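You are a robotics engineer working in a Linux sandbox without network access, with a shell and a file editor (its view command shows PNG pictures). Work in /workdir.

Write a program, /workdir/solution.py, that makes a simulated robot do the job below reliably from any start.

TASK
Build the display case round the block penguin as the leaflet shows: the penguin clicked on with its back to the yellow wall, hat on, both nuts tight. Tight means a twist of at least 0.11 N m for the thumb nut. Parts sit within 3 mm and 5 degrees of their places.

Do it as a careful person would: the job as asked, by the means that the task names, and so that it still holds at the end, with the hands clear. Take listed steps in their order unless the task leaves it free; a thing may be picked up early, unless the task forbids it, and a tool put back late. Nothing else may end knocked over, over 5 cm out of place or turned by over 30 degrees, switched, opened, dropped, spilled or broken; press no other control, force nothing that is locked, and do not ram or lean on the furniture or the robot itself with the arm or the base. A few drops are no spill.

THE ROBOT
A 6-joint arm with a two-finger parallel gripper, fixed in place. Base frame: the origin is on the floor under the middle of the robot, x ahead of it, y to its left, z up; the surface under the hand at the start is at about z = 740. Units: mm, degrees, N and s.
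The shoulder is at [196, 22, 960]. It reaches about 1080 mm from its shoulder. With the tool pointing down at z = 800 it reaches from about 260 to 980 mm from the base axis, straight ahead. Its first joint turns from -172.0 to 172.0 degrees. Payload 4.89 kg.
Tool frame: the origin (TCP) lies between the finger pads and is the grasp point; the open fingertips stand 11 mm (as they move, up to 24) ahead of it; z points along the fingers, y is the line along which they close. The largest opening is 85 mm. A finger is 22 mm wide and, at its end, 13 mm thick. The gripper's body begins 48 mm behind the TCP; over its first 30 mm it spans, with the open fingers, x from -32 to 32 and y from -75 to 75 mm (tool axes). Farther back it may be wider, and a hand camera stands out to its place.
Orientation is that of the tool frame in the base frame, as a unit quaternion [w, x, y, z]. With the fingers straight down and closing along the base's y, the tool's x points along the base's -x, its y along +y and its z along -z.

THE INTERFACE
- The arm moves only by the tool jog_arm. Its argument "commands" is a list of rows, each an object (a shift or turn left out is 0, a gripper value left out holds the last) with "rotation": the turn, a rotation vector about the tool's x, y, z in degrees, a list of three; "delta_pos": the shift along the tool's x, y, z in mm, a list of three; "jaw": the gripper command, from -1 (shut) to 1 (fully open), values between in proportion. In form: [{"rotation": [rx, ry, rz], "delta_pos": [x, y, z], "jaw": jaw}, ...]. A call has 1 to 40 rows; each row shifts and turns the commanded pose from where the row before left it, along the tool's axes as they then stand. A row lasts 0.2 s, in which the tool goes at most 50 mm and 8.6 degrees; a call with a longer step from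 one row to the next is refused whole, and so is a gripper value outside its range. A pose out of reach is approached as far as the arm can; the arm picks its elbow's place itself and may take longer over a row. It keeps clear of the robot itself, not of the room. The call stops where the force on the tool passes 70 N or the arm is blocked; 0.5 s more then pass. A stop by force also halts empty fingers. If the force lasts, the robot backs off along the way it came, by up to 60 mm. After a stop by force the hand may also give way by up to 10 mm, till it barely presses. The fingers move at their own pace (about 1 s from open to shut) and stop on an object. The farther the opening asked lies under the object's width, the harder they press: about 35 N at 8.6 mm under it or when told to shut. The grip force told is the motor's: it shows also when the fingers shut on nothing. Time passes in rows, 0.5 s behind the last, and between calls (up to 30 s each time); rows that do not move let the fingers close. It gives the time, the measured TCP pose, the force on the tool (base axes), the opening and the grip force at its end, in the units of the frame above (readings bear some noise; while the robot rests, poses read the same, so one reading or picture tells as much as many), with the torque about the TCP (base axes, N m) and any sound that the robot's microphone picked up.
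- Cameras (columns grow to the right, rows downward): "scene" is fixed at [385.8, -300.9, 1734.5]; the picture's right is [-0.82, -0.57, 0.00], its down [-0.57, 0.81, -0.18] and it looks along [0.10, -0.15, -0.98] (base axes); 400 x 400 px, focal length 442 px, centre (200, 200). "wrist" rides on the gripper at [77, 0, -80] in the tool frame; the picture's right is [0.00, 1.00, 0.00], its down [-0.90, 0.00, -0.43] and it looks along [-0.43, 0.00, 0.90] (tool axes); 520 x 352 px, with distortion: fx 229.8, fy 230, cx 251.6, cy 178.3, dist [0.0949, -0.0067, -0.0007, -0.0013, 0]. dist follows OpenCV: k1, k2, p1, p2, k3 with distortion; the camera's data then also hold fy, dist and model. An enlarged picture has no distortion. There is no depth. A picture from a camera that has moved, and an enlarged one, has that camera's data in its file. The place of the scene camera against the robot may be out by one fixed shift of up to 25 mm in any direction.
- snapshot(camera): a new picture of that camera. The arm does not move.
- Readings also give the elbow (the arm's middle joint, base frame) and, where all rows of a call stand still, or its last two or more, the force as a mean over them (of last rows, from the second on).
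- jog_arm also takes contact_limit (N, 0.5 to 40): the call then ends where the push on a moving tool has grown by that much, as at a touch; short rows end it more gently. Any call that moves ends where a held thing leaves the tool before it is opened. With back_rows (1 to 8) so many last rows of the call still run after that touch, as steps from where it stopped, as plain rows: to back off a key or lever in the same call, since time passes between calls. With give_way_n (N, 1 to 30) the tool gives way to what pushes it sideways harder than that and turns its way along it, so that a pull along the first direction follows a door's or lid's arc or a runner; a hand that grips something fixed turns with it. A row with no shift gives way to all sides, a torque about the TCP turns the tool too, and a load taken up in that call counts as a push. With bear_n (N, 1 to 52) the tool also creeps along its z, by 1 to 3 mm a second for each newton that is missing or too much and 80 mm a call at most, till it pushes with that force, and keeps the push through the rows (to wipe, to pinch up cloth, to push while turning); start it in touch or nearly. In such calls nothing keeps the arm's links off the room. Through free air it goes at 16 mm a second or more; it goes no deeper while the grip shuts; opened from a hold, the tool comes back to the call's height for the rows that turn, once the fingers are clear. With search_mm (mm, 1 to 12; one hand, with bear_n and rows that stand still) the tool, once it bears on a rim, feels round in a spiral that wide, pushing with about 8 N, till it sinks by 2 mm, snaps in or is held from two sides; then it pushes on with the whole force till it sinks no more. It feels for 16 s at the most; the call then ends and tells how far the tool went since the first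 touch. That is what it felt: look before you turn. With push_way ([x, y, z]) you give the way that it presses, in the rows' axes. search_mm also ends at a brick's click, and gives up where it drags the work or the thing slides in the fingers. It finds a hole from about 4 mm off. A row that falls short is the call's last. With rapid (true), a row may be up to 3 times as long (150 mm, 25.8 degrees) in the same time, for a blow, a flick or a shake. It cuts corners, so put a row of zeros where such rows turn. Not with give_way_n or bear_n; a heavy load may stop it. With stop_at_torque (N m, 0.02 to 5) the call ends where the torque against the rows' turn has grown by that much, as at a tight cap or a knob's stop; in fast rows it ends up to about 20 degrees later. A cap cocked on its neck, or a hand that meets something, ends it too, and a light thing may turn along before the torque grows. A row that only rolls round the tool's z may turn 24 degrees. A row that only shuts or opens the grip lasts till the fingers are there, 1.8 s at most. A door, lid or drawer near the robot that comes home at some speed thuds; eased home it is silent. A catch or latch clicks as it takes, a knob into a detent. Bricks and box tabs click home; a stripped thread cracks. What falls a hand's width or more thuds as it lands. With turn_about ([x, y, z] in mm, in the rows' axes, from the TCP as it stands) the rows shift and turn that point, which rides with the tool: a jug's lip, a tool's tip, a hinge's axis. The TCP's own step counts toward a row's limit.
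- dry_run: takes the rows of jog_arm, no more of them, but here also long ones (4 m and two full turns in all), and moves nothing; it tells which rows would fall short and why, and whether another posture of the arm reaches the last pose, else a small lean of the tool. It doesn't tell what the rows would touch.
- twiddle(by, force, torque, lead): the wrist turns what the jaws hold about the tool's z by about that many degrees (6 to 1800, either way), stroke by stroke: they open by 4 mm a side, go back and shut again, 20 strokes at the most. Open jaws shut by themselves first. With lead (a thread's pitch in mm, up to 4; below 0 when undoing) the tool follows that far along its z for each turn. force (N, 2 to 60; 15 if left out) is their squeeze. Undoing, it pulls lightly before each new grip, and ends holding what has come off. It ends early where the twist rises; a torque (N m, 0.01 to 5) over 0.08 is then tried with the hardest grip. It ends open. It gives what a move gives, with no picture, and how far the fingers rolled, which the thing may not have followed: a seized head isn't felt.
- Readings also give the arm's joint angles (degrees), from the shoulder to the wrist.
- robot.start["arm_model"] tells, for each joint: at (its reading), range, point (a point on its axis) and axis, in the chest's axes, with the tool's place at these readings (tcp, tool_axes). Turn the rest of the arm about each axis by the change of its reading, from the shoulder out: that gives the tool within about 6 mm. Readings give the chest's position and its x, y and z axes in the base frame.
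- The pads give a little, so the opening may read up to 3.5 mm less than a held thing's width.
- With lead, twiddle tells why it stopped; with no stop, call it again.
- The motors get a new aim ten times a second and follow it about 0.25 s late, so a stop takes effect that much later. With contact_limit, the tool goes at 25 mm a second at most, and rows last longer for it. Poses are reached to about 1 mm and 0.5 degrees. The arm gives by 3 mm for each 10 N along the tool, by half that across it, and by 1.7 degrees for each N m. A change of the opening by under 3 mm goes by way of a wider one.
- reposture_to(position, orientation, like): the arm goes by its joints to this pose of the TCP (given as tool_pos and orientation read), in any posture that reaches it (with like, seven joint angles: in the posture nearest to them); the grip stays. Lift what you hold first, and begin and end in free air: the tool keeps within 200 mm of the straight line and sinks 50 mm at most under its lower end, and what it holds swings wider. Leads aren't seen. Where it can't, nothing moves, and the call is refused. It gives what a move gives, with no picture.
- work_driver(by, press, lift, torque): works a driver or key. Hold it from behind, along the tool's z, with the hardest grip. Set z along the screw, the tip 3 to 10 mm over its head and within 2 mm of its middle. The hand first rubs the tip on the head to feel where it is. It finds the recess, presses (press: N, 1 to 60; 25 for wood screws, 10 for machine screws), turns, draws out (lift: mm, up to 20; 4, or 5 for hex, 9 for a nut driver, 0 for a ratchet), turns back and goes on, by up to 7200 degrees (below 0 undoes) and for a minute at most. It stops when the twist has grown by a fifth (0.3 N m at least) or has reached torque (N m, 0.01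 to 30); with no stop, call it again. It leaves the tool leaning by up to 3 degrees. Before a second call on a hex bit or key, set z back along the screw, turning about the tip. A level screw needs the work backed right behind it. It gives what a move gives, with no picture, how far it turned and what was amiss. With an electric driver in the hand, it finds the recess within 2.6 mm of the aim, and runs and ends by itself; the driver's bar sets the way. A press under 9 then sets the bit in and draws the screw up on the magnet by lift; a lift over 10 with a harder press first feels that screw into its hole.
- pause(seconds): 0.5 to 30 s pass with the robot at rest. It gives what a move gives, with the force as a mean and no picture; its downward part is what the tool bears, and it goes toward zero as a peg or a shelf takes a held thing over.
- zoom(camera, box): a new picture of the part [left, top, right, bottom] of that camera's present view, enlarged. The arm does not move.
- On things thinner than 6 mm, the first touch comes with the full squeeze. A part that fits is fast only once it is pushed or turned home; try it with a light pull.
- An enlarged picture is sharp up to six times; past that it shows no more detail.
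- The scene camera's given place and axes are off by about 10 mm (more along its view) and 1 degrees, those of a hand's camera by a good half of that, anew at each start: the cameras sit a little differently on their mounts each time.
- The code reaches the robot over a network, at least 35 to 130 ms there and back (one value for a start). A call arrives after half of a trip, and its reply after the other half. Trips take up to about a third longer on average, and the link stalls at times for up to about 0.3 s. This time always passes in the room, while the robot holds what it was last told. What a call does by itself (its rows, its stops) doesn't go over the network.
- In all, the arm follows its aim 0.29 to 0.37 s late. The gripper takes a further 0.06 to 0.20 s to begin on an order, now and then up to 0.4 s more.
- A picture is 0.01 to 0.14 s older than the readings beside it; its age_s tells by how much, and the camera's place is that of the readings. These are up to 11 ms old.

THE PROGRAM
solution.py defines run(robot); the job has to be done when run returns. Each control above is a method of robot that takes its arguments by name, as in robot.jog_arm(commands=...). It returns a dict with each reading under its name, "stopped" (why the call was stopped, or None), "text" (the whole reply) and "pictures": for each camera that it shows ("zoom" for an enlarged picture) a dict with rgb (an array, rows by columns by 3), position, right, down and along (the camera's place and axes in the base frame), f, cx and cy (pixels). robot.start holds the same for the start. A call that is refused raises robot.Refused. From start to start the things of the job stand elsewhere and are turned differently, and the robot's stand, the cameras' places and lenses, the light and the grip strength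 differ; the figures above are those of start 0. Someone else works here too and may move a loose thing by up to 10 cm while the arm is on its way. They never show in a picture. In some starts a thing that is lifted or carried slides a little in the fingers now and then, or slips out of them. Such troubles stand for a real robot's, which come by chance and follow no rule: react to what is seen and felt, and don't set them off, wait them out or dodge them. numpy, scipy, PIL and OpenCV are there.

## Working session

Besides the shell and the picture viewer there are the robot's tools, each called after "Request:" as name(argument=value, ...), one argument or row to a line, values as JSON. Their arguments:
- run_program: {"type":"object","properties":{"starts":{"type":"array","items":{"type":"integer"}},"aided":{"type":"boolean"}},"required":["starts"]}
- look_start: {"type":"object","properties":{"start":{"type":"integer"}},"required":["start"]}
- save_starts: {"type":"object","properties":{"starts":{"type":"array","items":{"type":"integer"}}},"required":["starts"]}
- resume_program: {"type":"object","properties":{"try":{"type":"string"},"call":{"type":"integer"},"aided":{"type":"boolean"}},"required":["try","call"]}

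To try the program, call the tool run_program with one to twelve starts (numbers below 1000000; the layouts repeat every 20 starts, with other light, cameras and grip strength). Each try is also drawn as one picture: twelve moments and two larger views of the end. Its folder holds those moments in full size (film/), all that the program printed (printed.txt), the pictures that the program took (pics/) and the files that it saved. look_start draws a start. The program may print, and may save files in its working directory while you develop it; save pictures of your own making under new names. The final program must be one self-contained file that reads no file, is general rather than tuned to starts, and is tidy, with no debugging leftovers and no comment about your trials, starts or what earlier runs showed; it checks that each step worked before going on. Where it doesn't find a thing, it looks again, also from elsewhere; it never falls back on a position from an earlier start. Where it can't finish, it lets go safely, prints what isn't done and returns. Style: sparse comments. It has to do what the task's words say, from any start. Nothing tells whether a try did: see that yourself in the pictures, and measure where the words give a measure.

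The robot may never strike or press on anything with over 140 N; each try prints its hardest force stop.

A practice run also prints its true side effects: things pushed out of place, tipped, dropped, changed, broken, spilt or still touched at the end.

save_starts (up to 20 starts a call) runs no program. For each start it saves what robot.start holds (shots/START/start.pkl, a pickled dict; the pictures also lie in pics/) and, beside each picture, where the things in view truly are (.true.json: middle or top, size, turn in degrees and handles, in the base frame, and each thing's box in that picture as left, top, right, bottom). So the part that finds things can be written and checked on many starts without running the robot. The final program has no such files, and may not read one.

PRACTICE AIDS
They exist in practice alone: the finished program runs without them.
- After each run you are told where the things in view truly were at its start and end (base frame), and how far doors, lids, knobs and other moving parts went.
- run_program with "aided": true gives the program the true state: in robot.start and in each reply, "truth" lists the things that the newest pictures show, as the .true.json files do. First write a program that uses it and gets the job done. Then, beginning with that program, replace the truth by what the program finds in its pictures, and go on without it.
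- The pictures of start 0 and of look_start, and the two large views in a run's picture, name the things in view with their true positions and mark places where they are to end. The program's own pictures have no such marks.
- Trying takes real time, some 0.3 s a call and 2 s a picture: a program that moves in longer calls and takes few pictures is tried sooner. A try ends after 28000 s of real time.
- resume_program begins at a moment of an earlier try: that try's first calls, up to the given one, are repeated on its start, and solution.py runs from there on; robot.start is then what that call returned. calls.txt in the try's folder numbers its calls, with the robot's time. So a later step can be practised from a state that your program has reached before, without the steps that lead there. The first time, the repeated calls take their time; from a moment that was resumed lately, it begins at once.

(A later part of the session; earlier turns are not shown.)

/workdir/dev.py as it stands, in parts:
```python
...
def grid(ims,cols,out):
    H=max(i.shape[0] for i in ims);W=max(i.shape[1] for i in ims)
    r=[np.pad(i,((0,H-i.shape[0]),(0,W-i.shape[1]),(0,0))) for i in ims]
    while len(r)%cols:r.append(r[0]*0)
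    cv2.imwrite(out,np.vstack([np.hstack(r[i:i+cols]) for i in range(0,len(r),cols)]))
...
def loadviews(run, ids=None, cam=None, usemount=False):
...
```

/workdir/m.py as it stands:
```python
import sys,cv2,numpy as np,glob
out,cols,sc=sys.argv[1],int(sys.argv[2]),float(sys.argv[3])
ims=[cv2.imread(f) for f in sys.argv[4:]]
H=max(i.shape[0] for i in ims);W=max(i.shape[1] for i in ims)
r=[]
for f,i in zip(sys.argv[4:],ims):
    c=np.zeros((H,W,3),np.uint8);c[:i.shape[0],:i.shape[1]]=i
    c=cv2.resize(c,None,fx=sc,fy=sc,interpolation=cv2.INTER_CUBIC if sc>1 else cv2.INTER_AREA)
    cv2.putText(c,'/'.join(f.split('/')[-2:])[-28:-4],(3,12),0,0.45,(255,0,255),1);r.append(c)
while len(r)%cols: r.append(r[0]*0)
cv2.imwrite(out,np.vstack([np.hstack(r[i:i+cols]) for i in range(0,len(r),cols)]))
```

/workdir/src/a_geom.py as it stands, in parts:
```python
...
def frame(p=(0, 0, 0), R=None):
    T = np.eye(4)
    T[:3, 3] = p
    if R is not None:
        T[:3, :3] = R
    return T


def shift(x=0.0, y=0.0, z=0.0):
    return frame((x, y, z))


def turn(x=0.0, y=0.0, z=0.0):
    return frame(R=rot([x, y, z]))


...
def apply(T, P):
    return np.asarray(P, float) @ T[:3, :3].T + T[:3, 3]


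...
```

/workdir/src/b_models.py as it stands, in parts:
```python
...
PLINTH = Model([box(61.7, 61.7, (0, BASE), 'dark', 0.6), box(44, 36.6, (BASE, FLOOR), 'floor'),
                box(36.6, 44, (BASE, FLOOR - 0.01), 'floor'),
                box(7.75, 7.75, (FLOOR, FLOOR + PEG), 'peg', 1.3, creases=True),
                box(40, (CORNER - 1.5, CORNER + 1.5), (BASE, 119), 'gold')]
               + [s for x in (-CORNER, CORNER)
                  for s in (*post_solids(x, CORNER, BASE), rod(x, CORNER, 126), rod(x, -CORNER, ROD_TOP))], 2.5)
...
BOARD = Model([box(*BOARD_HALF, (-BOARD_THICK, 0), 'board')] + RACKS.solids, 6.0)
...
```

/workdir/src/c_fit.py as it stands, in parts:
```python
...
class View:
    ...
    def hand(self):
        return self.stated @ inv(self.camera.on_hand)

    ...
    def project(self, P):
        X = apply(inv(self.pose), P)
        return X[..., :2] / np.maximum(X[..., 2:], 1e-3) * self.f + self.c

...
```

View /workdir/runs/018_start26/film.png

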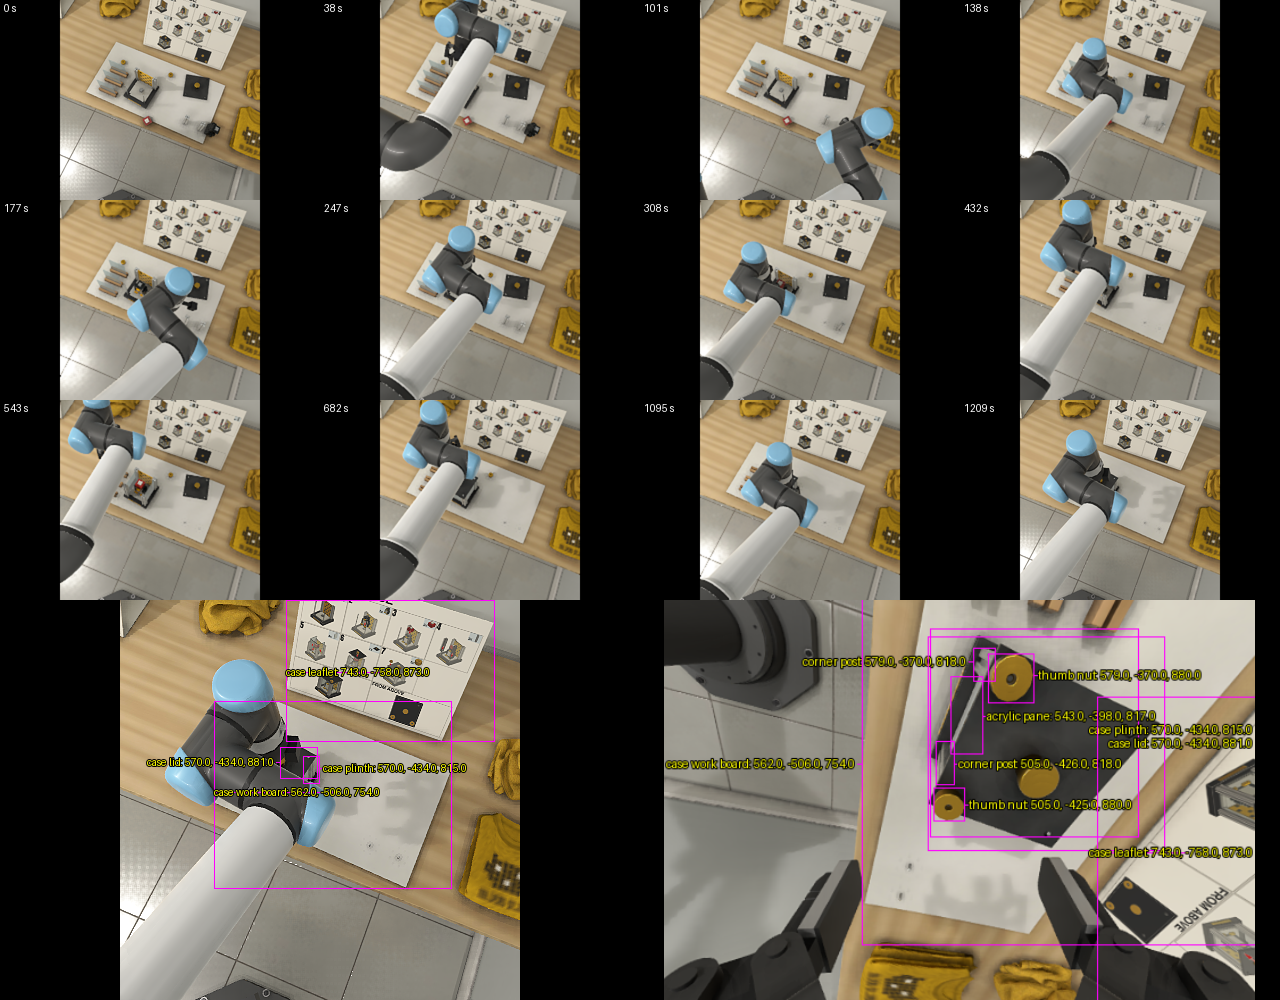

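```bash
cd /workdir; cat > sl.sh <<'EOF'
# short log
grep -v -e search -e shares -e 'fit PLINTH' -e 'fit BOARD' -e '> plan' -e '> release' runs/$1/log.txt | sed -e "s/np.float64//; s/{'contact_limit': \([0-9]*\)}/cl\1/; s/jog_arm //; s/ M \[[^]]*\]//; s/  */ /g" | cut -c1-${2:-190}
EOF
sh sl.sh 018_start26 | sed -n '14,400p' | grep -v '^\[[ 0-9]*s\] >' | sed -e 's/ at \[[^]]*\]//' | cut -c1-150
```

```text
[ 32 62s] penguin [ 265. -659. 739.] -96 0 ERR [-7.8 -1.7 -4.8] low -0.6 yaw -47 tilt 17
[ 32 62s] hat [ 426. -406. 743.] 2 0 ERR [-2.1 0.1 -3.3] low 2.7 yaw -5 tilt 16
[ 32 62s] lid [ 493. -690. 746.] 59 0 ERR [ 0.2 -1.3 -1.8] low -2.3 yaw 2 tilt 0
[ 32 62s] left nut [ 753. -410. 747.] -10 0 ERR [ 0.2 -0.9 -1.5] low -1.5 yaw -5 tilt 0
[ 32 62s] right nut [ 597. -600. 747.] -19 0 ERR [-0.5 -2.1 -1.1] low -1.1 yaw 6 tilt 0
[ 32 62s] < survey cpu 8.7
[ 38 92s] f014 measure PENGUIN v [12, 13] 0.25 n165 d [-2.5 4.1 -1. 0. -0. -1.2] yaw -97.1 tilt 0.0 ERR [-3.5 0.5 -5.9] low -1.6 yaw -48 tilt 17
[ 38 92s] f015 measure PENGUIN v [12, 13] 0.62 n352 d [-10.4 8.9 7.6 15.8 7.8 47.9] yaw -48.7 tilt 17.1 ERR [-0.4 -0.9 -1.1] low -1.6 yaw 0 tilt 17
[ 38 92s] < examine cpu 7.4
[ 38 92s] grasp {'merit': (12.994337630918281), 'pose': 'p=[ 0. 0. 69.07] r=[ 127.28 -127.28 -0. ]', 'opening': 51}
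[ 42 110s] f016 fit PENGUIN v [14] 0.61 n210 d [-0. -0.2 0.1 0. -0. -0.1] yaw -48.8 tilt 17.1 ERR [-0.6 -1. -1.1] low -1.6 yaw 0 tilt 17
[ 45 115s] f017 fit PENGUIN v [15] 0.75 n202 d [ 0.8 2.1 -0.3 0.8 -0.5 -0.1] yaw -48.9 tilt 17.9 ERR [-0.7 0. -1.1] low -1.6 yaw 0 tilt 17
[ 50 128s] f018 check_hold PENGUIN v [16] 0.84 n216 d [ 0. 0. -1. -0.9 -0.1 0.1] yaw -143.2 tilt 0.7 ERR [-0. -0.6 -2. ] low -2.0 yaw -0 tilt 1
[ 52 138s] f020 check_hold PENGUIN v [17] 0.83 n214 d [ 0. -0.1 0. -0.1 -0. 0. ] yaw -143.1 tilt 0.2 ERR [-0.1 -1.4 -2.2] low -2.0 yaw -0 tilt 0
[ 54 141s] f022 check_hold PENGUIN v [18] 0.85 n219 d [-0. -0.1 -0. -0.1 0. -0. ] yaw -143.2 tilt 0.2 ERR [-0.1 -0.7 -2.3] low -2.1 yaw -0 tilt 0
[ 56 147s] cl12 -> TOUCH [570.1, -434.7, 842.1] F [0.6, -0.5, 0.5] w 31.7 33.8 {'heard': 'snap'}
[ 56 147s] < insert cpu 5.7
[ 64 161s] f025 fit PENGUIN v [19, 20] 0.84 n557 d [-0.2 -0. 1.3 -0. 0.1 0.3] yaw -142.8 tilt 0.1 ERR [-0.9 -0.4 -1.5] low -1.3 yaw 0 tilt 0
[ 70 170s] f026 measure HAT v [21, 22] 0.65 n308 d [ 3.2 -2.6 0.5 -11.1 -6.7 4.3] yaw 7.3 tilt 12.9 ERR [-0.4 -0.2 -3.1] low -1.8 yaw 0 tilt 16
[ 70 170s] f027 measure HAT v [21, 22] 0.68 n321 d [-0.2 -1.6 1.1 -3.9 -0.8 -1.4] yaw 6.2 tilt 16.8 ERR [-0.8 -0.8 -2. ] low -1.8 yaw -1 tilt 16
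[ 70 170s] < examine cpu 5.2
[ 70 170s] grasp {'merit': (12.094469669582784), 'pose': 'p=[ 6. 0. 27.07] r=[ 0. 180. 0.]', 'opening': 51}
[ 74 186s] f028 fit HAT v [23] 0.56 n131 d [ 0.4 0.1 -0. 0. -0. 0. ] yaw 6.2 tilt 16.8 ERR [-0.4 -0.8 -2. ] low -1.8 yaw -1 tilt 16
[ 77 192s] f029 fit HAT v [24] 0.69 n134 d [ 0.5 0.3 0.3 0.2 -0.2 -0.1] yaw 6.0 tilt 16.3 ERR [-0.9 0.7 -1.8] low -1.5 yaw -1 tilt 18
[ 82 203s] f030 check_hold HAT v [25] 0.73 n144 d [-0.6 -0.3 1.9 -0.1 -2.8 0.3] yaw -52.9 tilt 3.1 ERR [-0.7 0.6 -0.2] low -0.1 yaw 0 tilt 3
[ 84 208s] f032 check_hold HAT v [26] 0.82 n161 d [-0. -0.1 -0. 0. -0. 0. ] yaw -52.9 tilt 0.2 ERR [-1.3 0.3 -0.1] low 0.8 yaw 0 tilt 1
[ 85 211s] cl4 -> TOUCH [574.6, -440.3, 871.8] F [-0.7, 1.2, 1.0] w 32.3 33.7 
[ 88 213s] f034 check_hold HAT v [27] 0.80 n156 d [-0.1 0. 0.1 -0. 0. 0. ] yaw -52.9 tilt 0.3 ERR [-1.1 0.9 0.8] low 0.7 yaw 0 tilt 0
[ 89 216s] cl4 -> TOUCH [573.9, -440.7, 872.3] F [0.1, 1.3, -0.1] w 32.3 33.9 
[ 92 219s] f036 check_hold HAT v [28] 0.83 n163 d [-0. -0.1 0.1 -0. -0. 0. ] yaw -53.4 tilt 0.3 ERR [-1.4 0.9 0.1] low -0.0 yaw 1 tilt 0
[ 94 222s] f038 check_hold HAT v [29] 0.82 n160 d [-0. 0.1 0. 0. -0. -0. ] yaw -52.9 tilt 0.2 ERR [-1. 0.6 0. ] low 0.9 yaw 0 tilt 1
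[ 95 225s] cl4 -> TOUCH [576.2, -442.0, 873.1] F [-0.3, 0.0, 0.9] w 32.3 33.7 
[ 98 228s] f040 check_hold HAT v [30] 0.82 n160 d [-0. -0. 0.1 -0. -0. 0. ] yaw -52.9 tilt 0.2 ERR [-1.6 1.3 0.7] low 0.6 yaw 0 tilt 1
[100 230s] f042 check_hold HAT v [31] 0.81 n158 d [-0. 0. 0.1 -0. -0. 0. ] yaw -53.4 tilt 0.5 ERR [-1.3 0.9 0.9] low 0.7 yaw 1 tilt 0
[101 234s] cl4 -> None [573.8, -439.6, 863.8] F [-0.8, -0.5, 1.4] w 32.3 33.2 {'heard': 'snap'}
[101 234s] < insert cpu 8.6
[109 246s] f045 fit HAT v [32, 33] 0.85 n403 d [-0.1 -0. 1.4 -0.2 -0.1 -1.6] yaw -54.6 tilt 0.2 ERR [-0.7 -0.7 -1.2] low -1.2 yaw -1 tilt 0
[115 256s] f046 measure POST v [34, 35] 0.90 n566 d [ 0.1 -0.4 0.2 -0. -0. -0.1] yaw -137.4 tilt 0.0 ERR [-0.7 0.1 -1.4] low -1.4 yaw -0 tilt 0
[115 256s] grasp {'merit': (12.973119960297872), 'pose': 'p=[ 0. 0. 88.57] r=[ 0. 180. 0.]', 'opening': 36}
[119 267s] f047 fit POST v [36] 0.98 n215 d [-0.5 -0.1 -0. 0. -0. -0.1] yaw -137.5 tilt 0.0 ERR [-0.4 0.5 -1.4] low -1.4 yaw -1 tilt 0
[122 273s] f048 fit POST v [37] 0.97 n175 d [-0.4 -0.1 -0.1 0.3 0.2 0.1] yaw -137.7 tilt 0.3 ERR [-0.8 -0.3 -1.3] low -1.3 yaw -1 tilt 0
[127 284s] f049 check_hold POST v [38] 0.99 n167 d [ 0.2 -0.1 -0.1 -0.1 -0.2 0.1] yaw -52.8 tilt 0.3 ERR [-0.3 -0.1 -1.7] low -1.8 yaw 0 tilt 0
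[129 289s] f051 check_hold POST v [39] 0.97 n163 d [ 0.1 -0. -0. -0. -0. 0. ] yaw -53.3 tilt 0.4 ERR [-0.5 0. -1.9] low -2.0 yaw -0 tilt 0
[131 292s] f053 check_hold POST v [40] 0.98 n164 d [-0. -0. -0. -0. 0. 0.] yaw -53.3 tilt 0.3 ERR [-0.4 0.1 -2. ] low -2.0 yaw -0 tilt 0
[133 296s] f055 check_hold POST v [41] 0.99 n167 d [ 0. -0. 0. -0. -0. 0.] yaw -52.8 tilt 0.2 ERR [-0.7 0.2 -1.7] low -1.8 yaw 0 tilt 0
[135 306s] cl10 -> TOUCH [579.3, -370.2, 855.6] F [0.1, -0.3, -0.3] w 17.8 33.8 
[135 306s] < insert cpu 8.3
[143 320s] f058 fit POST v [42, 43] 0.98 n551 d [ 0.1 -0.2 0.4 -0.1 0. 0.5] yaw -52.6 tilt 0.1 ERR [-0.7 -0.3 -1.2] low -1.2 yaw 0 tilt 0
[149 331s] f059 measure POST v [44, 45] 0.86 n541 d [ 0.1 -0.3 -0.2 0. -0. 0.3] yaw -137.0 tilt 0.0 ERR [-1.1 -0.5 -1.8] low -1.8 yaw -0 tilt 0
[149 331s] grasp {'merit': (12.983679947293577), 'pose': 'p=[ 0. 0. 88.57] r=[ 0. 180. 0.]', 'opening': 36}
[153 342s] f060 fit POST v [46] 0.98 n215 d [-0.1 -0.2 0. 0. 0. -0.5] yaw -137.5 tilt 0.0 ERR [-1.1 -0.2 -1.8] low -1.8 yaw -1 tilt 0
[156 347s] f061 fit POST v [47] 0.96 n161 d [-0.8 -0.2 -0.1 0.1 0.2 0. ] yaw -137.4 tilt 0.2 ERR [-1.2 -0.1 -1.8] low -1.9 yaw -0 tilt 0
[161 358s] f062 check_hold POST v [48] 0.99 n166 d [ 0.1 0.1 -0.1 0. -0.1 0. ] yaw -53.2 tilt 0.4 ERR [-0.4 -0.2 -1.7] low -1.8 yaw -0 tilt 0
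[163 363s] f064 check_hold POST v [49] 0.99 n166 d [ 0.1 -0. 0. -0. -0.1 0.1] yaw -52.7 tilt 0.2 ERR [-0.7 -0.4 -1.7] low -1.8 yaw 0 tilt 0
[165 367s] f066 check_hold POST v [50] 0.96 n161 d [-0. 0. 0. 0. 0. 0.1] yaw -53.1 tilt 0.1 ERR [-0.1 -0.7 -1.9] low -2.0 yaw -0 tilt 0
[167 377s] cl10 -> TOUCH [506.0, -426.3, 854.9] F [0.4, 1.0, 1.5] w 17.8 33.9 
[167 377s] < insert cpu 5.9
[175 390s] f069 fit POST v [51, 52] 0.96 n542 d [ 0.1 -0.7 0.2 -0.1 0. 0.1] yaw -53.0 tilt 0.1 ERR [-0.5 0.2 -1.4] low -1.4 yaw -0 tilt 0
[181 399s] f070 measure PANE v [53, 54] 0.78 n219 d [-0.5 -0.3 -1.4 -2.1 0.2 0.1] yaw -137.1 tilt 2.1 ERR [-0.4 -0.1 -2.5] low -3.2 yaw -0 tilt 2
[181 399s] f071 measure PANE v [53, 54] 0.78 n218 d [ 0. 0. -0. 0. -0. -0.] yaw -137.1 tilt 2.1 ERR [-0.4 -0.1 -2.5] low -3.2 yaw -0 tilt 2
[181 399s] < examine cpu 5.0
[181 399s] grasp {'merit': (11.00905868500941), 'pose': 'p=[ 0. 0. 95.58] r=[ 0. 180. 0.]', 'opening': 21}
[185 412s] f072 fit PANE v [55] 0.98 n118 d [ 0.6 -0.8 -0. 0. 0. -0.4] yaw -137.6 tilt 2.1 ERR [-1.3 0.1 -2.5] low -3.2 yaw -1 tilt 2
[188 418s] f073 fit PANE v [56] 1.00 n80 d [-0.5 -0.1 -0. 0.1 0.2 0.1] yaw -137.2 tilt 2.0 ERR [-1.5 -0.2 -2.4] low -3.2 yaw -0 tilt 2
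[193 429s] f074 check_hold PANE v [57] 0.95 n82 d [ 3.6 0.2 -18.5 0.1 -1.9 0.1] yaw -53.2 tilt 1.9 ERR [ 1.2 -2. -15.7] low -16.5 yaw -0 tilt 1
[195 432s] f076 check_hold PANE v [58] 0.88 n77 d [ 2.7 0. -2.4 0. -1.8 0.1] yaw -52.8 tilt 1.9 ERR [ 1.6 -2.4 -17.8] low -18.6 yaw 0 tilt 1
[197 434s] f078 check_hold PANE v [59] 0.94 n81 d [-5.3 -0.3 16.1 -0.1 3.1 -0.1] yaw -53.3 tilt 3.4 ERR [-0.6 -0. -2. ] low -1.8 yaw -0 tilt 3
[199 438s] f080 check_hold PANE v [60] 0.93 n80 d [ 0. -0. 0. -0. -0. -0.] yaw -53.3 tilt 0.3 ERR [-0.3 -0.5 -1.8] low -2.4 yaw -0 tilt 0
[201 446s] cl10 -> None [606.8, -407.1, 867.2] F [-0.7, 0.3, 8.4] w 2.9 28.4 
[201 446s] < insert cpu 3.8
[202 448s] {} -> None [606.5, -407.0, 867.3] F [1.6, -0.3, 5.5] w 2.9 28.4 
[210 460s] f083 fit PANE v [61, 62] 0.82 n103 d [ 0.1 0. -1.3 -0.4 -0.4 -0.7] yaw -53.8 tilt 0.5 ERR [ 0.1 -0.9 -2.4] low -3.2 yaw -1 tilt 0
[216 469s] f084 measure PANE v [63, 64] 0.91 n257 d [ 0. 0.5 -0.1 -1.6 -0.1 -0. ] yaw -137.3 tilt 1.6 ERR [-0.1 0. -1.2] low -1.8 yaw -0 tilt 2
[216 469s] grasp {'merit': (11.458884021905103), 'pose': 'p=[ 0. 0. 95.58] r=[ 0. 180. 0.]', 'opening': 21}
[220 481s] f085 fit PANE v [65] 0.96 n115 d [ 0.1 -0.4 -0. 0. -0. 0.2] yaw -137.1 tilt 1.6 ERR [-0.4 0.3 -1.2] low -1.8 yaw -0 tilt 2
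[223 487s] f086 fit PANE v [66] 0.99 n80 d [-0.4 -0.2 -0. 0. 0.1 0.4] yaw -136.6 tilt 1.7 ERR [-0.7 -0.8 -0.9] low -1.6 yaw 0 tilt 2
[228 498s] f087 check_hold PANE v [67] 0.98 n82 d [-0.1 0. -0. -0. 0. -0.1] yaw -53.3 tilt 0.2 ERR [-0.8 0.1 -2. ] low -1.6 yaw 1 tilt 0
[230 502s] f089 check_hold PANE v [68] 0.96 n81 d [ 0. -0.1 0.1 -0.1 -0. -0. ] yaw -52.9 tilt 0.3 ERR [-0.8 -0.1 -1.5] low -1.1 yaw 0 tilt 0
[232 510s] cl10 -> TOUCH [533.2, -461.9, 863.1] F [0.0, -0.1, 0.4] w 2.6 28.7 
[240 524s] f092 fit PANE v [69, 70] 0.98 n112 d [-0. -0. 0.2 0. -0.1 -0. ] yaw -53.1 tilt 0.1 ERR [-0.7 -0.2 -0.9] low -1.4 yaw -0 tilt 0
[246 533s] f093 measure PANE v [71, 72] 0.88 n246 d [-0.1 0.5 -0.3 -1.6 -0.1 0. ] yaw -137.3 tilt 1.6 ERR [-0.7 -0.3 -1.4] low -1.9 yaw -0 tilt 2
[246 533s] grasp {'merit': (11.018394004444872), 'pose': 'p=[ 0. 0. 95.58] r=[ 0. 180. 0.]', 'opening': 21}
[250 547s] f094 fit PANE v [73] 0.98 n118 d [ 0.1 -0.2 -0. 0. -0. 0.1] yaw -137.2 tilt 1.6 ERR [-0.9 -0.2 -1.4] low -1.9 yaw -0 tilt 2
[253 552s] f095 fit PANE v [74] 0.96 n77 d [-0.5 -0.3 -0. -0. 0.1 0.2] yaw -137.1 tilt 1.7 ERR [-1.3 -0.3 -1.5] low -2.2 yaw -0 tilt 2
[258 565s] f096 check_hold PANE v [75] 0.97 n83 d [-0. 0.1 -0. 0.1 -0. -0. ] yaw 36.8 tilt 0.4 ERR [-0.1 -0.3 -1.6] low -2.3 yaw -0 tilt 0
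[260 569s] f098 check_hold PANE v [76] 0.80 n69 d [-0. -0. -0. 0. -0. 0.] yaw 36.9 tilt 0.1 ERR [-0.2 -0.4 -2.4] low -1.9 yaw -0 tilt 0
[262 578s] cl10 -> None [542.8, -398.1, 861.1] F [-0.2, 2.4, 8.2] w 2.8 29.1 
[263 579s] {} -> None [542.8, -398.2, 861.2] F [-1.1, 1.8, 4.4] w 2.8 29.0 
[271 592s] f101 fit PANE v [77, 78] 0.98 n115 d [ 0.2 -0.2 -0.3 0.3 0. 0.2] yaw 37.1 tilt 0.3 ERR [-1. -0.1 -1.4] low -1.9 yaw 0 tilt 0
[277 601s] f102 measure LID v [79, 80] 0.95 n335 d [ 0.3 1.1 0.4 0. -0. -1.8] yaw 56.9 tilt 0.0 ERR [-0.6 -0.5 -1.4] low -1.9 yaw -0 tilt 0
[277 601s] grasp {'merit': (12.705353728446966), 'pose': 'p=[ 0. 0. 32.66] r=[173.87 -46.59 0. ]', 'opening': 44}
[277 601s] < plan cpu 6.7
[281 618s] f103 fit LID v [81] 0.95 n148 d [ 0.1 0.1 0. 0. 0. -0. ] yaw 56.9 tilt 0.0 ERR [-0.6 -0.3 -1.4] low -1.9 yaw -0 tilt 0
[284 623s] f104 fit LID v [82] 0.91 n117 d [ 0.8 -0.2 0.2 -0.1 -0.2 -0.3] yaw 56.8 tilt 0.2 ERR [-0.8 0.1 -2.1] low -1.8 yaw -0 tilt 0
[289 635s] f105 check_hold LID v [83] 0.92 n119 d [-0.2 0. -0. -0. -0. -0.1] yaw -143.3 tilt 0.3 ERR [-0.2 -0.3 -1.6] low -1.5 yaw -0 tilt 0
[291 640s] f107 check_hold LID v [84] 0.92 n118 d [-0. -0. -0. -0. -0. -0.] yaw -143.8 tilt 0.2 ERR [ 0.2 0.1 -1.1] low -0.8 yaw 0 tilt 0
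[293 646s] cl10 -> TOUCH [570.5, -434.2, 898.7] F [0.4, 0.7, 1.4] w 25.8 33.6 
[301 657s] f110 fit LID v [85, 86] 0.93 n327 d [-0.6 -0. -0.4 -0.1 -0.1 -0.7] yaw -143.7 tilt 0.1 ERR [-0.2 -0.5 -1.4] low -2.1 yaw 0 tilt 0
[307 666s] f111 measure NUT v [87, 88] 0.73 n148 d [-0.7 0.5 0.3 0. -0. 0.1] yaw -9.9 tilt 0.0 ERR [-0.5 -0.3 -1.1] low -1.2 yaw -5 tilt 0
[307 666s] f112 measure NUT v [87, 88] 0.78 n159 d [ 0. 0.5 0.3 3.5 -1.6 22. ] yaw 12.1 tilt 3.8 ERR [-0.5 -0.2 -0.9] low -1.3 yaw 2 tilt 0
[307 666s] < examine cpu 3.6
[307 666s] grasp {'merit': (12.658596127151313), 'pose': 'p=[ 0. 0. 27.7] r=[ 127.28 -127.28 -0. ]', 'opening': 40}
[307 666s] < plan cpu 12.0
[311 693s] f113 fit NUT v [89] 0.74 n75 d [ 0.4 0.3 -0. 0. 0. 0. ] yaw 12.1 tilt 3.8 ERR [-0.2 0.2 -0.9] low -1.3 yaw 2 tilt 0
[314 697s] f114 fit NUT v [90] 0.65 n39 d [ 0.2 0.2 -0.1 0. -0. 0. ] yaw 12.4 tilt 3.7 ERR [-0.9 0.4 -0.6] low -1.1 yaw 7 tilt 2
[319 710s] f115 check_hold NUT v [91] 1.00 n61 d [ 0.2 1.5 -1.7 0.8 -0.1 0. ] yaw -142.9 tilt 0.5 ERR [ 0.6 -1. -2.1] low -1.2 yaw 7 tilt 4
[321 714s] f117 check_hold NUT v [92] 0.98 n60 d [-0. -0. 0. -0. 0. 0.] yaw -142.9 tilt 0.2 ERR [ 0. -1.6 -2.3] low -1.4 yaw 7 tilt 5
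[322 716s] cl4 -> TOUCH [579.5, -370.3, 908.7] F [0.8, -1.5, -0.7] w 21.3 33.7 
[323 779s] twiddle {'by': 900, 'force': 15, 'torque': 0.17, 'lead': 1.5} -> None [579.5, -370.3, 907.8] F [-0.29, 0.02, 0.1] w 32.5 0.0 {'fingers roll
[324 779s] f119 fit NUT v [93] 0.82 n84 d [-0. -0.5 3.1 0. 0. -0. ] yaw -143.2 tilt 0.0 ERR [-0. -0.9 -1.5] low -1.5 yaw 7 tilt 0
[324 779s] f120 fit NUT v [93] 0.82 n84 d [-0. -0.6 0.2 0. 0. -0. ] yaw -143.2 tilt 0.0 ERR [-0.1 -0.8 -1.3] low -1.4 yaw 7 tilt 0
[324 779s] f121 fit NUT v [93] 0.81 n83 d [-0. -0.7 -2.6 0. 0. -0. ] yaw -143.2 tilt 0.0 ERR [-0.2 -0.7 -1.2] low -1.2 yaw 7 tilt 0
[324 779s] f122 fit NUT v [93] 0.38 n39 d [ 0.1 0.2 2.9 -0. -0. 0. ] yaw -143.2 tilt 0.0 ERR [ 0.3 -1.5 7.3] low 7.3 yaw 7 tilt 0
[324 779s] f123 fit NUT v [93] 0.35 n36 d [ 0.1 -0. 0.3 -0. -0. 0. ] yaw -143.2 tilt 0.0 ERR [ 0.2 -1.4 7.7] low 7.7 yaw 7 tilt 0
[326 845s] twiddle {'by': 900, 'force': 15, 'torque': 0.17, 'lead': 1.5} -> None [579.0, -370.1, 899.5] F [0.04, -0.25, -0.03] w 32.5 0.0 {'fingers ro
[327 845s] f124 fit NUT v [94] 0.84 n86 d [ 0. -0.7 1. 0. 0. -0. ] yaw -143.2 tilt 0.0 ERR [-0.2 -0.8 -1.6] low -1.6 yaw 7 tilt 0
[327 845s] f125 fit NUT v [94] 0.83 n85 d [ 0.1 -0.8 -1.9 0. 0. -0. ] yaw -143.2 tilt 0.0 ERR [-0.3 -0.7 -1.4] low -1.4 yaw 7 tilt 0
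[327 845s] f126 fit NUT v [94] 0.37 n38 d [ 0.1 0.2 3.6 -0. -0. 0. ] yaw -143.2 tilt 0.0 ERR [ 0.3 -1.5 7. ] low 7.0 yaw 7 tilt 0
[327 845s] f127 fit NUT v [94] 0.38 n40 d [ 0.1 0. 0.9 -0. -0. 0. ] yaw -143.2 tilt 0.0 ERR [ 0.2 -1.4 7.4] low 7.3 yaw 7 tilt 0
[327 845s] f128 fit NUT v [94] 0.38 n39 d [ 0.1 -0.2 -1.7 0. -0. 0. ] yaw -143.2 tilt 0.0 ERR [ 0. -1.2 7.7] low 7.7 yaw 7 tilt 0
[329 895s] twiddle {'by': 900, 'force': 15, 'torque': 0.17, 'lead': 1.5} -> the twist at the wrist rose to the torque asked for [579.0, -370.0, 900.0]
[330 895s] f129 fit NUT v [95] 0.86 n88 d [-0.1 -0.8 0.1 0. -0. 0. ] yaw -143.2 tilt 0.0 ERR [-0.1 -0.6 -1.4] low -1.4 yaw -3 tilt 0
[330 895s] f130 fit NUT v [95] 0.85 n87 d [-0.1 -0.9 -2.7 0. -0. 0. ] yaw -143.2 tilt 0.0 ERR [-0.2 -0.5 -1.3] low -1.3 yaw -3 tilt 0
[330 895s] f131 fit NUT v [95] 0.35 n36 d [-0. 0.1 2.8 -0. 0. 0. ] yaw -143.2 tilt 0.0 ERR [ 0.3 -1.4 7.3] low 7.2 yaw -3 tilt 0
[330 895s] f132 fit NUT v [95] 0.36 n37 d [-0. -0.1 0.2 -0. 0. -0. ] yaw -143.2 tilt 0.0 ERR [ 0.2 -1.2 7.6] low 7.6 yaw -3 tilt 0
[330 895s] f133 fit NUT v [95] 0.37 n38 d [-0. -0.4 -2.5 0. -0. -0. ] yaw -143.2 tilt 0.0 ERR [ 0.1 -1. 8. ] low 7.9 yaw -3 tilt 0
[337 906s] f135 fit NUT v [96, 97] 0.79 n161 d [ 0. -0.2 0.5 -0.2 0.1 -0.1] yaw -143.2 tilt 0.2 ERR [-0.5 -0.3 -1. ] low -1.1 yaw -3 tilt 0
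[343 915s] f136 measure NUT v [98, 99] 0.83 n169 d [-1.1 1.1 -0.1 -0. -0. 0.2] yaw -18.4 tilt 0.0 ERR [-1.2 -0.8 -1.2] low -1.2 yaw 7 tilt 0
[343 915s] grasp {'merit': (12.619831396183844), 'pose': 'p=[ 0. 0. 27.7] r=[155.88 -90. 0. ]', 'opening': 40}
[343 915s] < plan cpu 15.7
[347 945s] f137 fit NUT v [100] 0.00 n0 d [ 0. 0. -0. -0. -0. 0.] yaw -18.4 tilt 0.0 ERR [-65.2 -57.8 -1.2] low -1.2 yaw 4 tilt 0
[347 945s] < FAILED pick the right nut is no longer where it was
[354 957s] f138 measure NUT v [101, 102] 0.00 n0 d [-0. 0. -0.4 0. 0. 0. ] yaw -18.4 tilt 0.0 ERR [-65.2 -57.8 -1.5] low -1.6 yaw 4 tilt 0
[354 957s] f139 measure NUT v [101, 102] 0.00 n0 d [-0. 0. -0. 0. 0. 0.] yaw -18.4 tilt 0.0 ERR [-65.2 -57.8 -1.5] low -1.6 yaw 4 tilt 0
[363 970s] plinth [ 569. -435. 746.] -143 0 ERR [-0.5 -0.8 -0.9] low -1.6 yaw -0 tilt 0
[363 970s] right nut [ 662. -542. 747.] 9 0 ERR [ 0.3 -0.6 -0.7] low -0.8 yaw 1 tilt 0
[363 970s] < survey cpu 3.2
[369 982s] f140 measure NUT v [106, 107] 0.77 n158 d [-0.9 0.6 -0.5 -0. -0. -0.3] yaw 8.3 tilt 0.0 ERR [-0.7 -0.2 -1.3] low -1.3 yaw 0 tilt 0
[369 982s] f141 measure NUT v [106, 107] 0.76 n156 d [ 0. 0. 0. 0. -0. 0.] yaw 8.3 tilt 0.0 ERR [-0.6 -0.1 -1.2] low -1.3 yaw 0 tilt 0
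[369 982s] < examine cpu 4.2
[369 982s] grasp {'merit': (12.619831396183843), 'pose': 'p=[ 0. 0. 27.7] r=[ 90. -155.88 -0. ]', 'opening': 40}
[369 982s] < plan cpu 9.8
[373 1006s] f142 fit NUT v [108] 0.86 n88 d [ 0.2 0.7 -0. 0. -0. 0. ] yaw 8.3 tilt 0.0 ERR [-0.6 0.5 -1.2] low -1.3 yaw 0 tilt 0
[376 1010s] f143 fit NUT v [109] 0.84 n54 d [-0. -0.7 -0. -0. -0.1 0. ] yaw 8.2 tilt 0.3 ERR [ 0.2 0.9 -1.6] low -1.6 yaw -6 tilt 0
[381 1022s] f144 check_hold NUT v [110] 1.00 n60 d [-0. -0. -1.4 2.1 -1.2 -0. ] yaw -112.9 tilt 2.6 ERR [-0.5 -0.8 -1.1] low -1.4 yaw -7 tilt 0
[383 1026s] f146 check_hold NUT v [111] 0.97 n58 d [-0. -0. 0. 0. -0. -0.] yaw -113.2 tilt 0.2 ERR [ 0. -0.8 -1.1] low -1.2 yaw -7 tilt 3
[385 1028s] f148 check_hold NUT v [112] 0.98 n59 d [ 0. -0. 0.1 0. -0. 0. ] yaw -112.8 tilt 0.4 ERR [-0.8 -0.5 -0.9] low -0.9 yaw -7 tilt 3
[386 1031s] cl4 -> TOUCH [507.5, -427.9, 905.1] F [-0.9, 0.2, 0.0] w 21.3 33.3 
[387 1095s] twiddle {'by': 900, 'force': 15, 'torque': 0.17, 'lead': 1.5} -> None [506.0, -425.7, 904.4] F [-0.1, -0.01, 0.04] w 32.3 0.1 {'fingers ro
[388 1095s] f150 fit NUT v [113] 0.83 n85 d [-0. -1. 2.5 0. -0. 0. ] yaw -142.7 tilt 0.0 ERR [-0.8 -0.8 -2. ] low -2.0 yaw 7 tilt 0
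[388 1095s] f151 fit NUT v [113] 0.87 n89 d [-0. -1.1 -0.3 0. -0. 0. ] yaw -142.7 tilt 0.0 ERR [-0.9 -0.7 -1.8] low -1.8 yaw 7 tilt 0
[388 1095s] f152 fit NUT v [113] 0.89 n91 d [-0. -1.2 -3.1 0. -0. 0. ] yaw -142.7 tilt 0.0 ERR [-1. -0.6 -1.6] low -1.7 yaw 7 tilt 0
[388 1095s] f153 fit NUT v [113] 0.33 n34 d [-0.2 0.1 1.7 -0. -0. -0. ] yaw -142.7 tilt 0.0 ERR [ 0.1 -1.6 6.2] low 6.1 yaw 7 tilt 0
[388 1095s] f154 fit NUT v [113] 0.32 n33 d [-0.2 -0.1 -0.9 0. -0. -0. ] yaw -142.7 tilt 0.0 ERR [-0.1 -1.4 6.6] low 6.6 yaw 7 tilt 0
[390 1159s] twiddle {'by': 900, 'force': 15, 'torque': 0.17, 'lead': 1.5} -> None [505.8, -425.0, 899.2] F [0.01, -0.12, 0.23] w 32.3 0.1 {'fingers ro
[391 1159s] f155 fit NUT v [114] 0.75 n77 d [-0.1 -0.8 0.6 0. -0. 0. ] yaw -142.7 tilt 0.0 ERR [ 0.4 -0.9 -2. ] low -2.0 yaw -7 tilt 0
[391 1159s] f156 fit NUT v [114] 0.77 n79 d [-0.1 -0.9 -2.3 0. -0. 0. ] yaw -142.7 tilt 0.0 ERR [ 0.3 -0.8 -1.8] low -1.8 yaw -7 tilt 0
[391 1159s] f157 fit NUT v [114] 0.31 n32 d [-0.2 0.2 3.2 -0. -0. -0. ] yaw -142.7 tilt 0.0 ERR [ 1.1 -1.6 6.6] low 6.6 yaw -7 tilt 0
[391 1159s] f158 fit NUT v [114] 0.31 n32 d [-0.2 -0. 0.5 -0. -0. -0. ] yaw -142.7 tilt 0.0 ERR [ 0.9 -1.5 7. ] low 6.9 yaw -7 tilt 0
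[391 1159s] f159 fit NUT v [114] 0.31 n32 d [-0.2 -0.3 -2.2 0. -0. -0. ] yaw -142.7 tilt 0.0 ERR [ 0.8 -1.3 7.3] low 7.3 yaw -7 tilt 0
[393 1198s] twiddle {'by': 900, 'force': 15, 'torque': 0.17, 'lead': 1.5} -> the twist at the wrist rose to the torque asked for [505.5, -425.0, 900.1
[394 1198s] f160 fit NUT v [115] 0.88 n90 d [ 0.1 -0.9 -0.1 0. 0. 0. ] yaw -142.7 tilt 0.0 ERR [ 0.1 -1. -1.7] low -1.7 yaw -1 tilt 0
[394 1198s] f161 fit NUT v [115] 0.91 n93 d [ 0.1 -1. -3. 0. 0. 0. ] yaw -142.7 tilt 0.0 ERR [ 0.1 -0.9 -1.5] low -1.6 yaw -1 tilt 0
[394 1198s] f162 fit NUT v [115] 0.30 n31 d [ 0.1 0. 2.4 -0. -0. -0. ] yaw -142.7 tilt 0.0 ERR [ 0.8 -1.7 6.8] low 6.8 yaw -1 tilt 0
[394 1198s] f163 fit NUT v [115] 0.29 n30 d [ 0. -0.2 -0.2 -0. -0. -0. ] yaw -142.7 tilt 0.0 ERR [ 0.7 -1.5 7.2] low 7.2 yaw -1 tilt 0
[394 1198s] f164 fit NUT v [115] 0.32 n33 d [ 0. -0.4 -2.8 0. 0. 0. ] yaw -142.7 tilt 0.0 ERR [ 0.5 -1.3 7.6] low 7.6 yaw -1 tilt 0
[401 1209s] f166 fit NUT v [116, 117] 0.78 n160 d [ 0.2 -0.9 0.1 0.1 -0.2 0.3] yaw -142.9 tilt 0.2 ERR [-0.2 -0.2 -1.4] low -1.5 yaw -1 tilt 0
```

```bash
cd /workdir && R=runs/018_start26; python3 m.py /tmp/a.jpg 3 0.66 $R/f073_PANE.jpg $R/f074_PANE.jpg $R/f078_PANE.jpg $R/f029_HAT.jpg $R/f032_HAT.jpg $R/f115_NUT.jpg; grep -A1 -e 'f074' -e f076 -e f078 -e f030 -e f115 $R/log.txt | grep shares; grep -e twiddle runs/018_start2*/log.txt | cut -c1-50,100-400 | head -4
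```

```text
[ 82 203s]       shares 0.57/111 0.73/143 0.73/144 0.64/122 0.39/78
[193 429s]       shares 0.80/70 0.88/76 0.91/78 0.94/81 0.95/82 0.94/81
[195 432s]       shares 0.79/68 0.88/77 0.81/70 0.81/68 0.77/66 0.81/61
[197 434s]       shares 0.78/69 0.84/72 0.94/81 0.93/78 0.86/74 0.81/68
[319 710s]       shares 0.95/57 0.98/59 1.00/61
runs/018_start23/log.txt:[340 829s]     twiddle {'5} -> None [685.7, -517.0, 902.3] F [0.01, 0.22, -0.03] M [0.02, 0.01, -0.02] w 34.4 0.1 {'fingers rolled': 900.0, 'strokes': 7}
runs/018_start23/log.txt:[343 896s]     twiddle {'5} -> None [685.2, -517.0, 900.2] F [0.09, 0.19, -0.05] M [0.0, 0.02, 0.0] w 32.3 0.1 {'fingers rolled': 900.0, 'strokes': 7}
runs/018_start23/log.txt:[346 934s]     twiddle {'5} -> the twist at the wrist rose to the torque asked for [685.2, -516.6, 899.8] F [0.04, -0.19, -0.17] M [-0.01, -0.02, 0.01] w 32.3 0.0 {'fingers rolled': 359.0, 'strokes': 5}
runs/018_start23/log.txt:[380 1077s]     twiddle {.5} -> None [681.5, -425.5, 907.0] F [-0.19, 0.02, 0.04] M [-0.01, 0.01, 0.01] w 32.4 0.2 {'fingers rolled': 900.0, 'strokes': 7}
```

View /tmp/a.jpg

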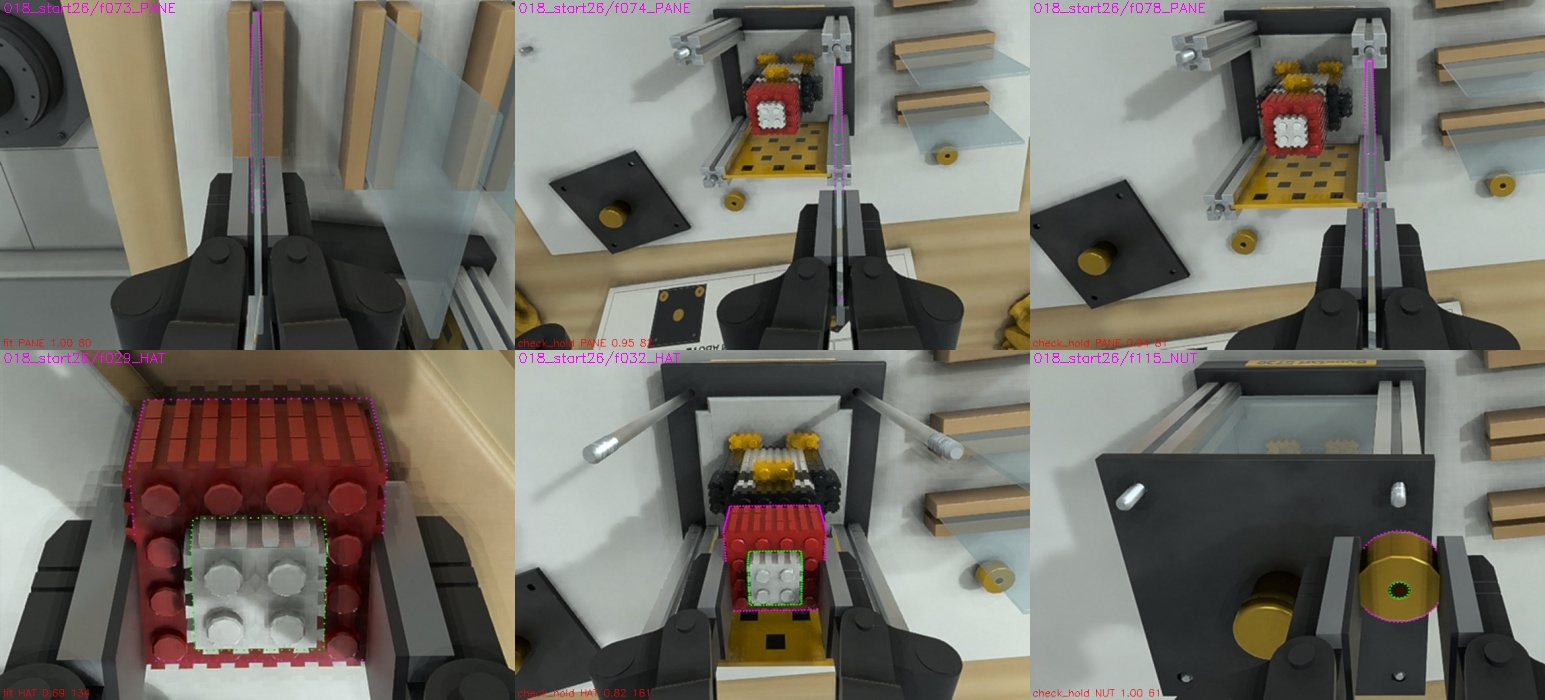

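```bash
cd /workdir && export OMP_NUM_THREADS=1 && cat > e12.py <<'EOF'
from dev import *
ims=[]
for run,ids in (('018_start26',[56,57,60,66,67,68,75,76]),):
    for v in loadviews(run,ids,usemount=True):
        tr=min([t for t in v.truth if t['name']=='acrylic pane'],key=lambda t:np.linalg.norm(t['centre']-v.hand[:3,3]))
        T=frame(tr['centre'],(v.hand@turn(y=180))[:3,:3])@shift(z=-49.5-1.5)
        P=apply(T,[[-40,0,0],[-40,0,99],[40,0,99]]);uv=v.project(P);print(v.id,uv.round().ravel(),v.f)
        u=int(uv[0,0]);im=v.rgb[:,max(u-25,0):u+25,::-1].astype(np.uint8)
        im=cv2.resize(im,None,fx=3,fy=3,interpolation=cv2.INTER_CUBIC)
        for q in uv: cv2.line(im,(0,int(q[1]*3+1)),(25,int(q[1]*3+1)),(0,0,255),1)
        ims.append(im)
grid(ims,8,'/tmp/a.jpg')
EOF
python3 e12.py
```

```text
56 [260.   9. 263. 113. 264. 335.] 404.8
57 [326.  66. 328. 148. 329. 328.] 339.4
60 [337.  67. 339. 151. 341. 339.] 353.2
66 [258.   9. 259. 112. 261. 332.] 406.8
67 [195.  74. 197. 162. 199. 341.] 335.0
68 [186.  72. 188. 160. 189. 340.] 336.7
75 [327.  70. 328. 158. 330. 339.] 334.5
76 [336.  71. 337. 161. 339. 343.] 336.2
```

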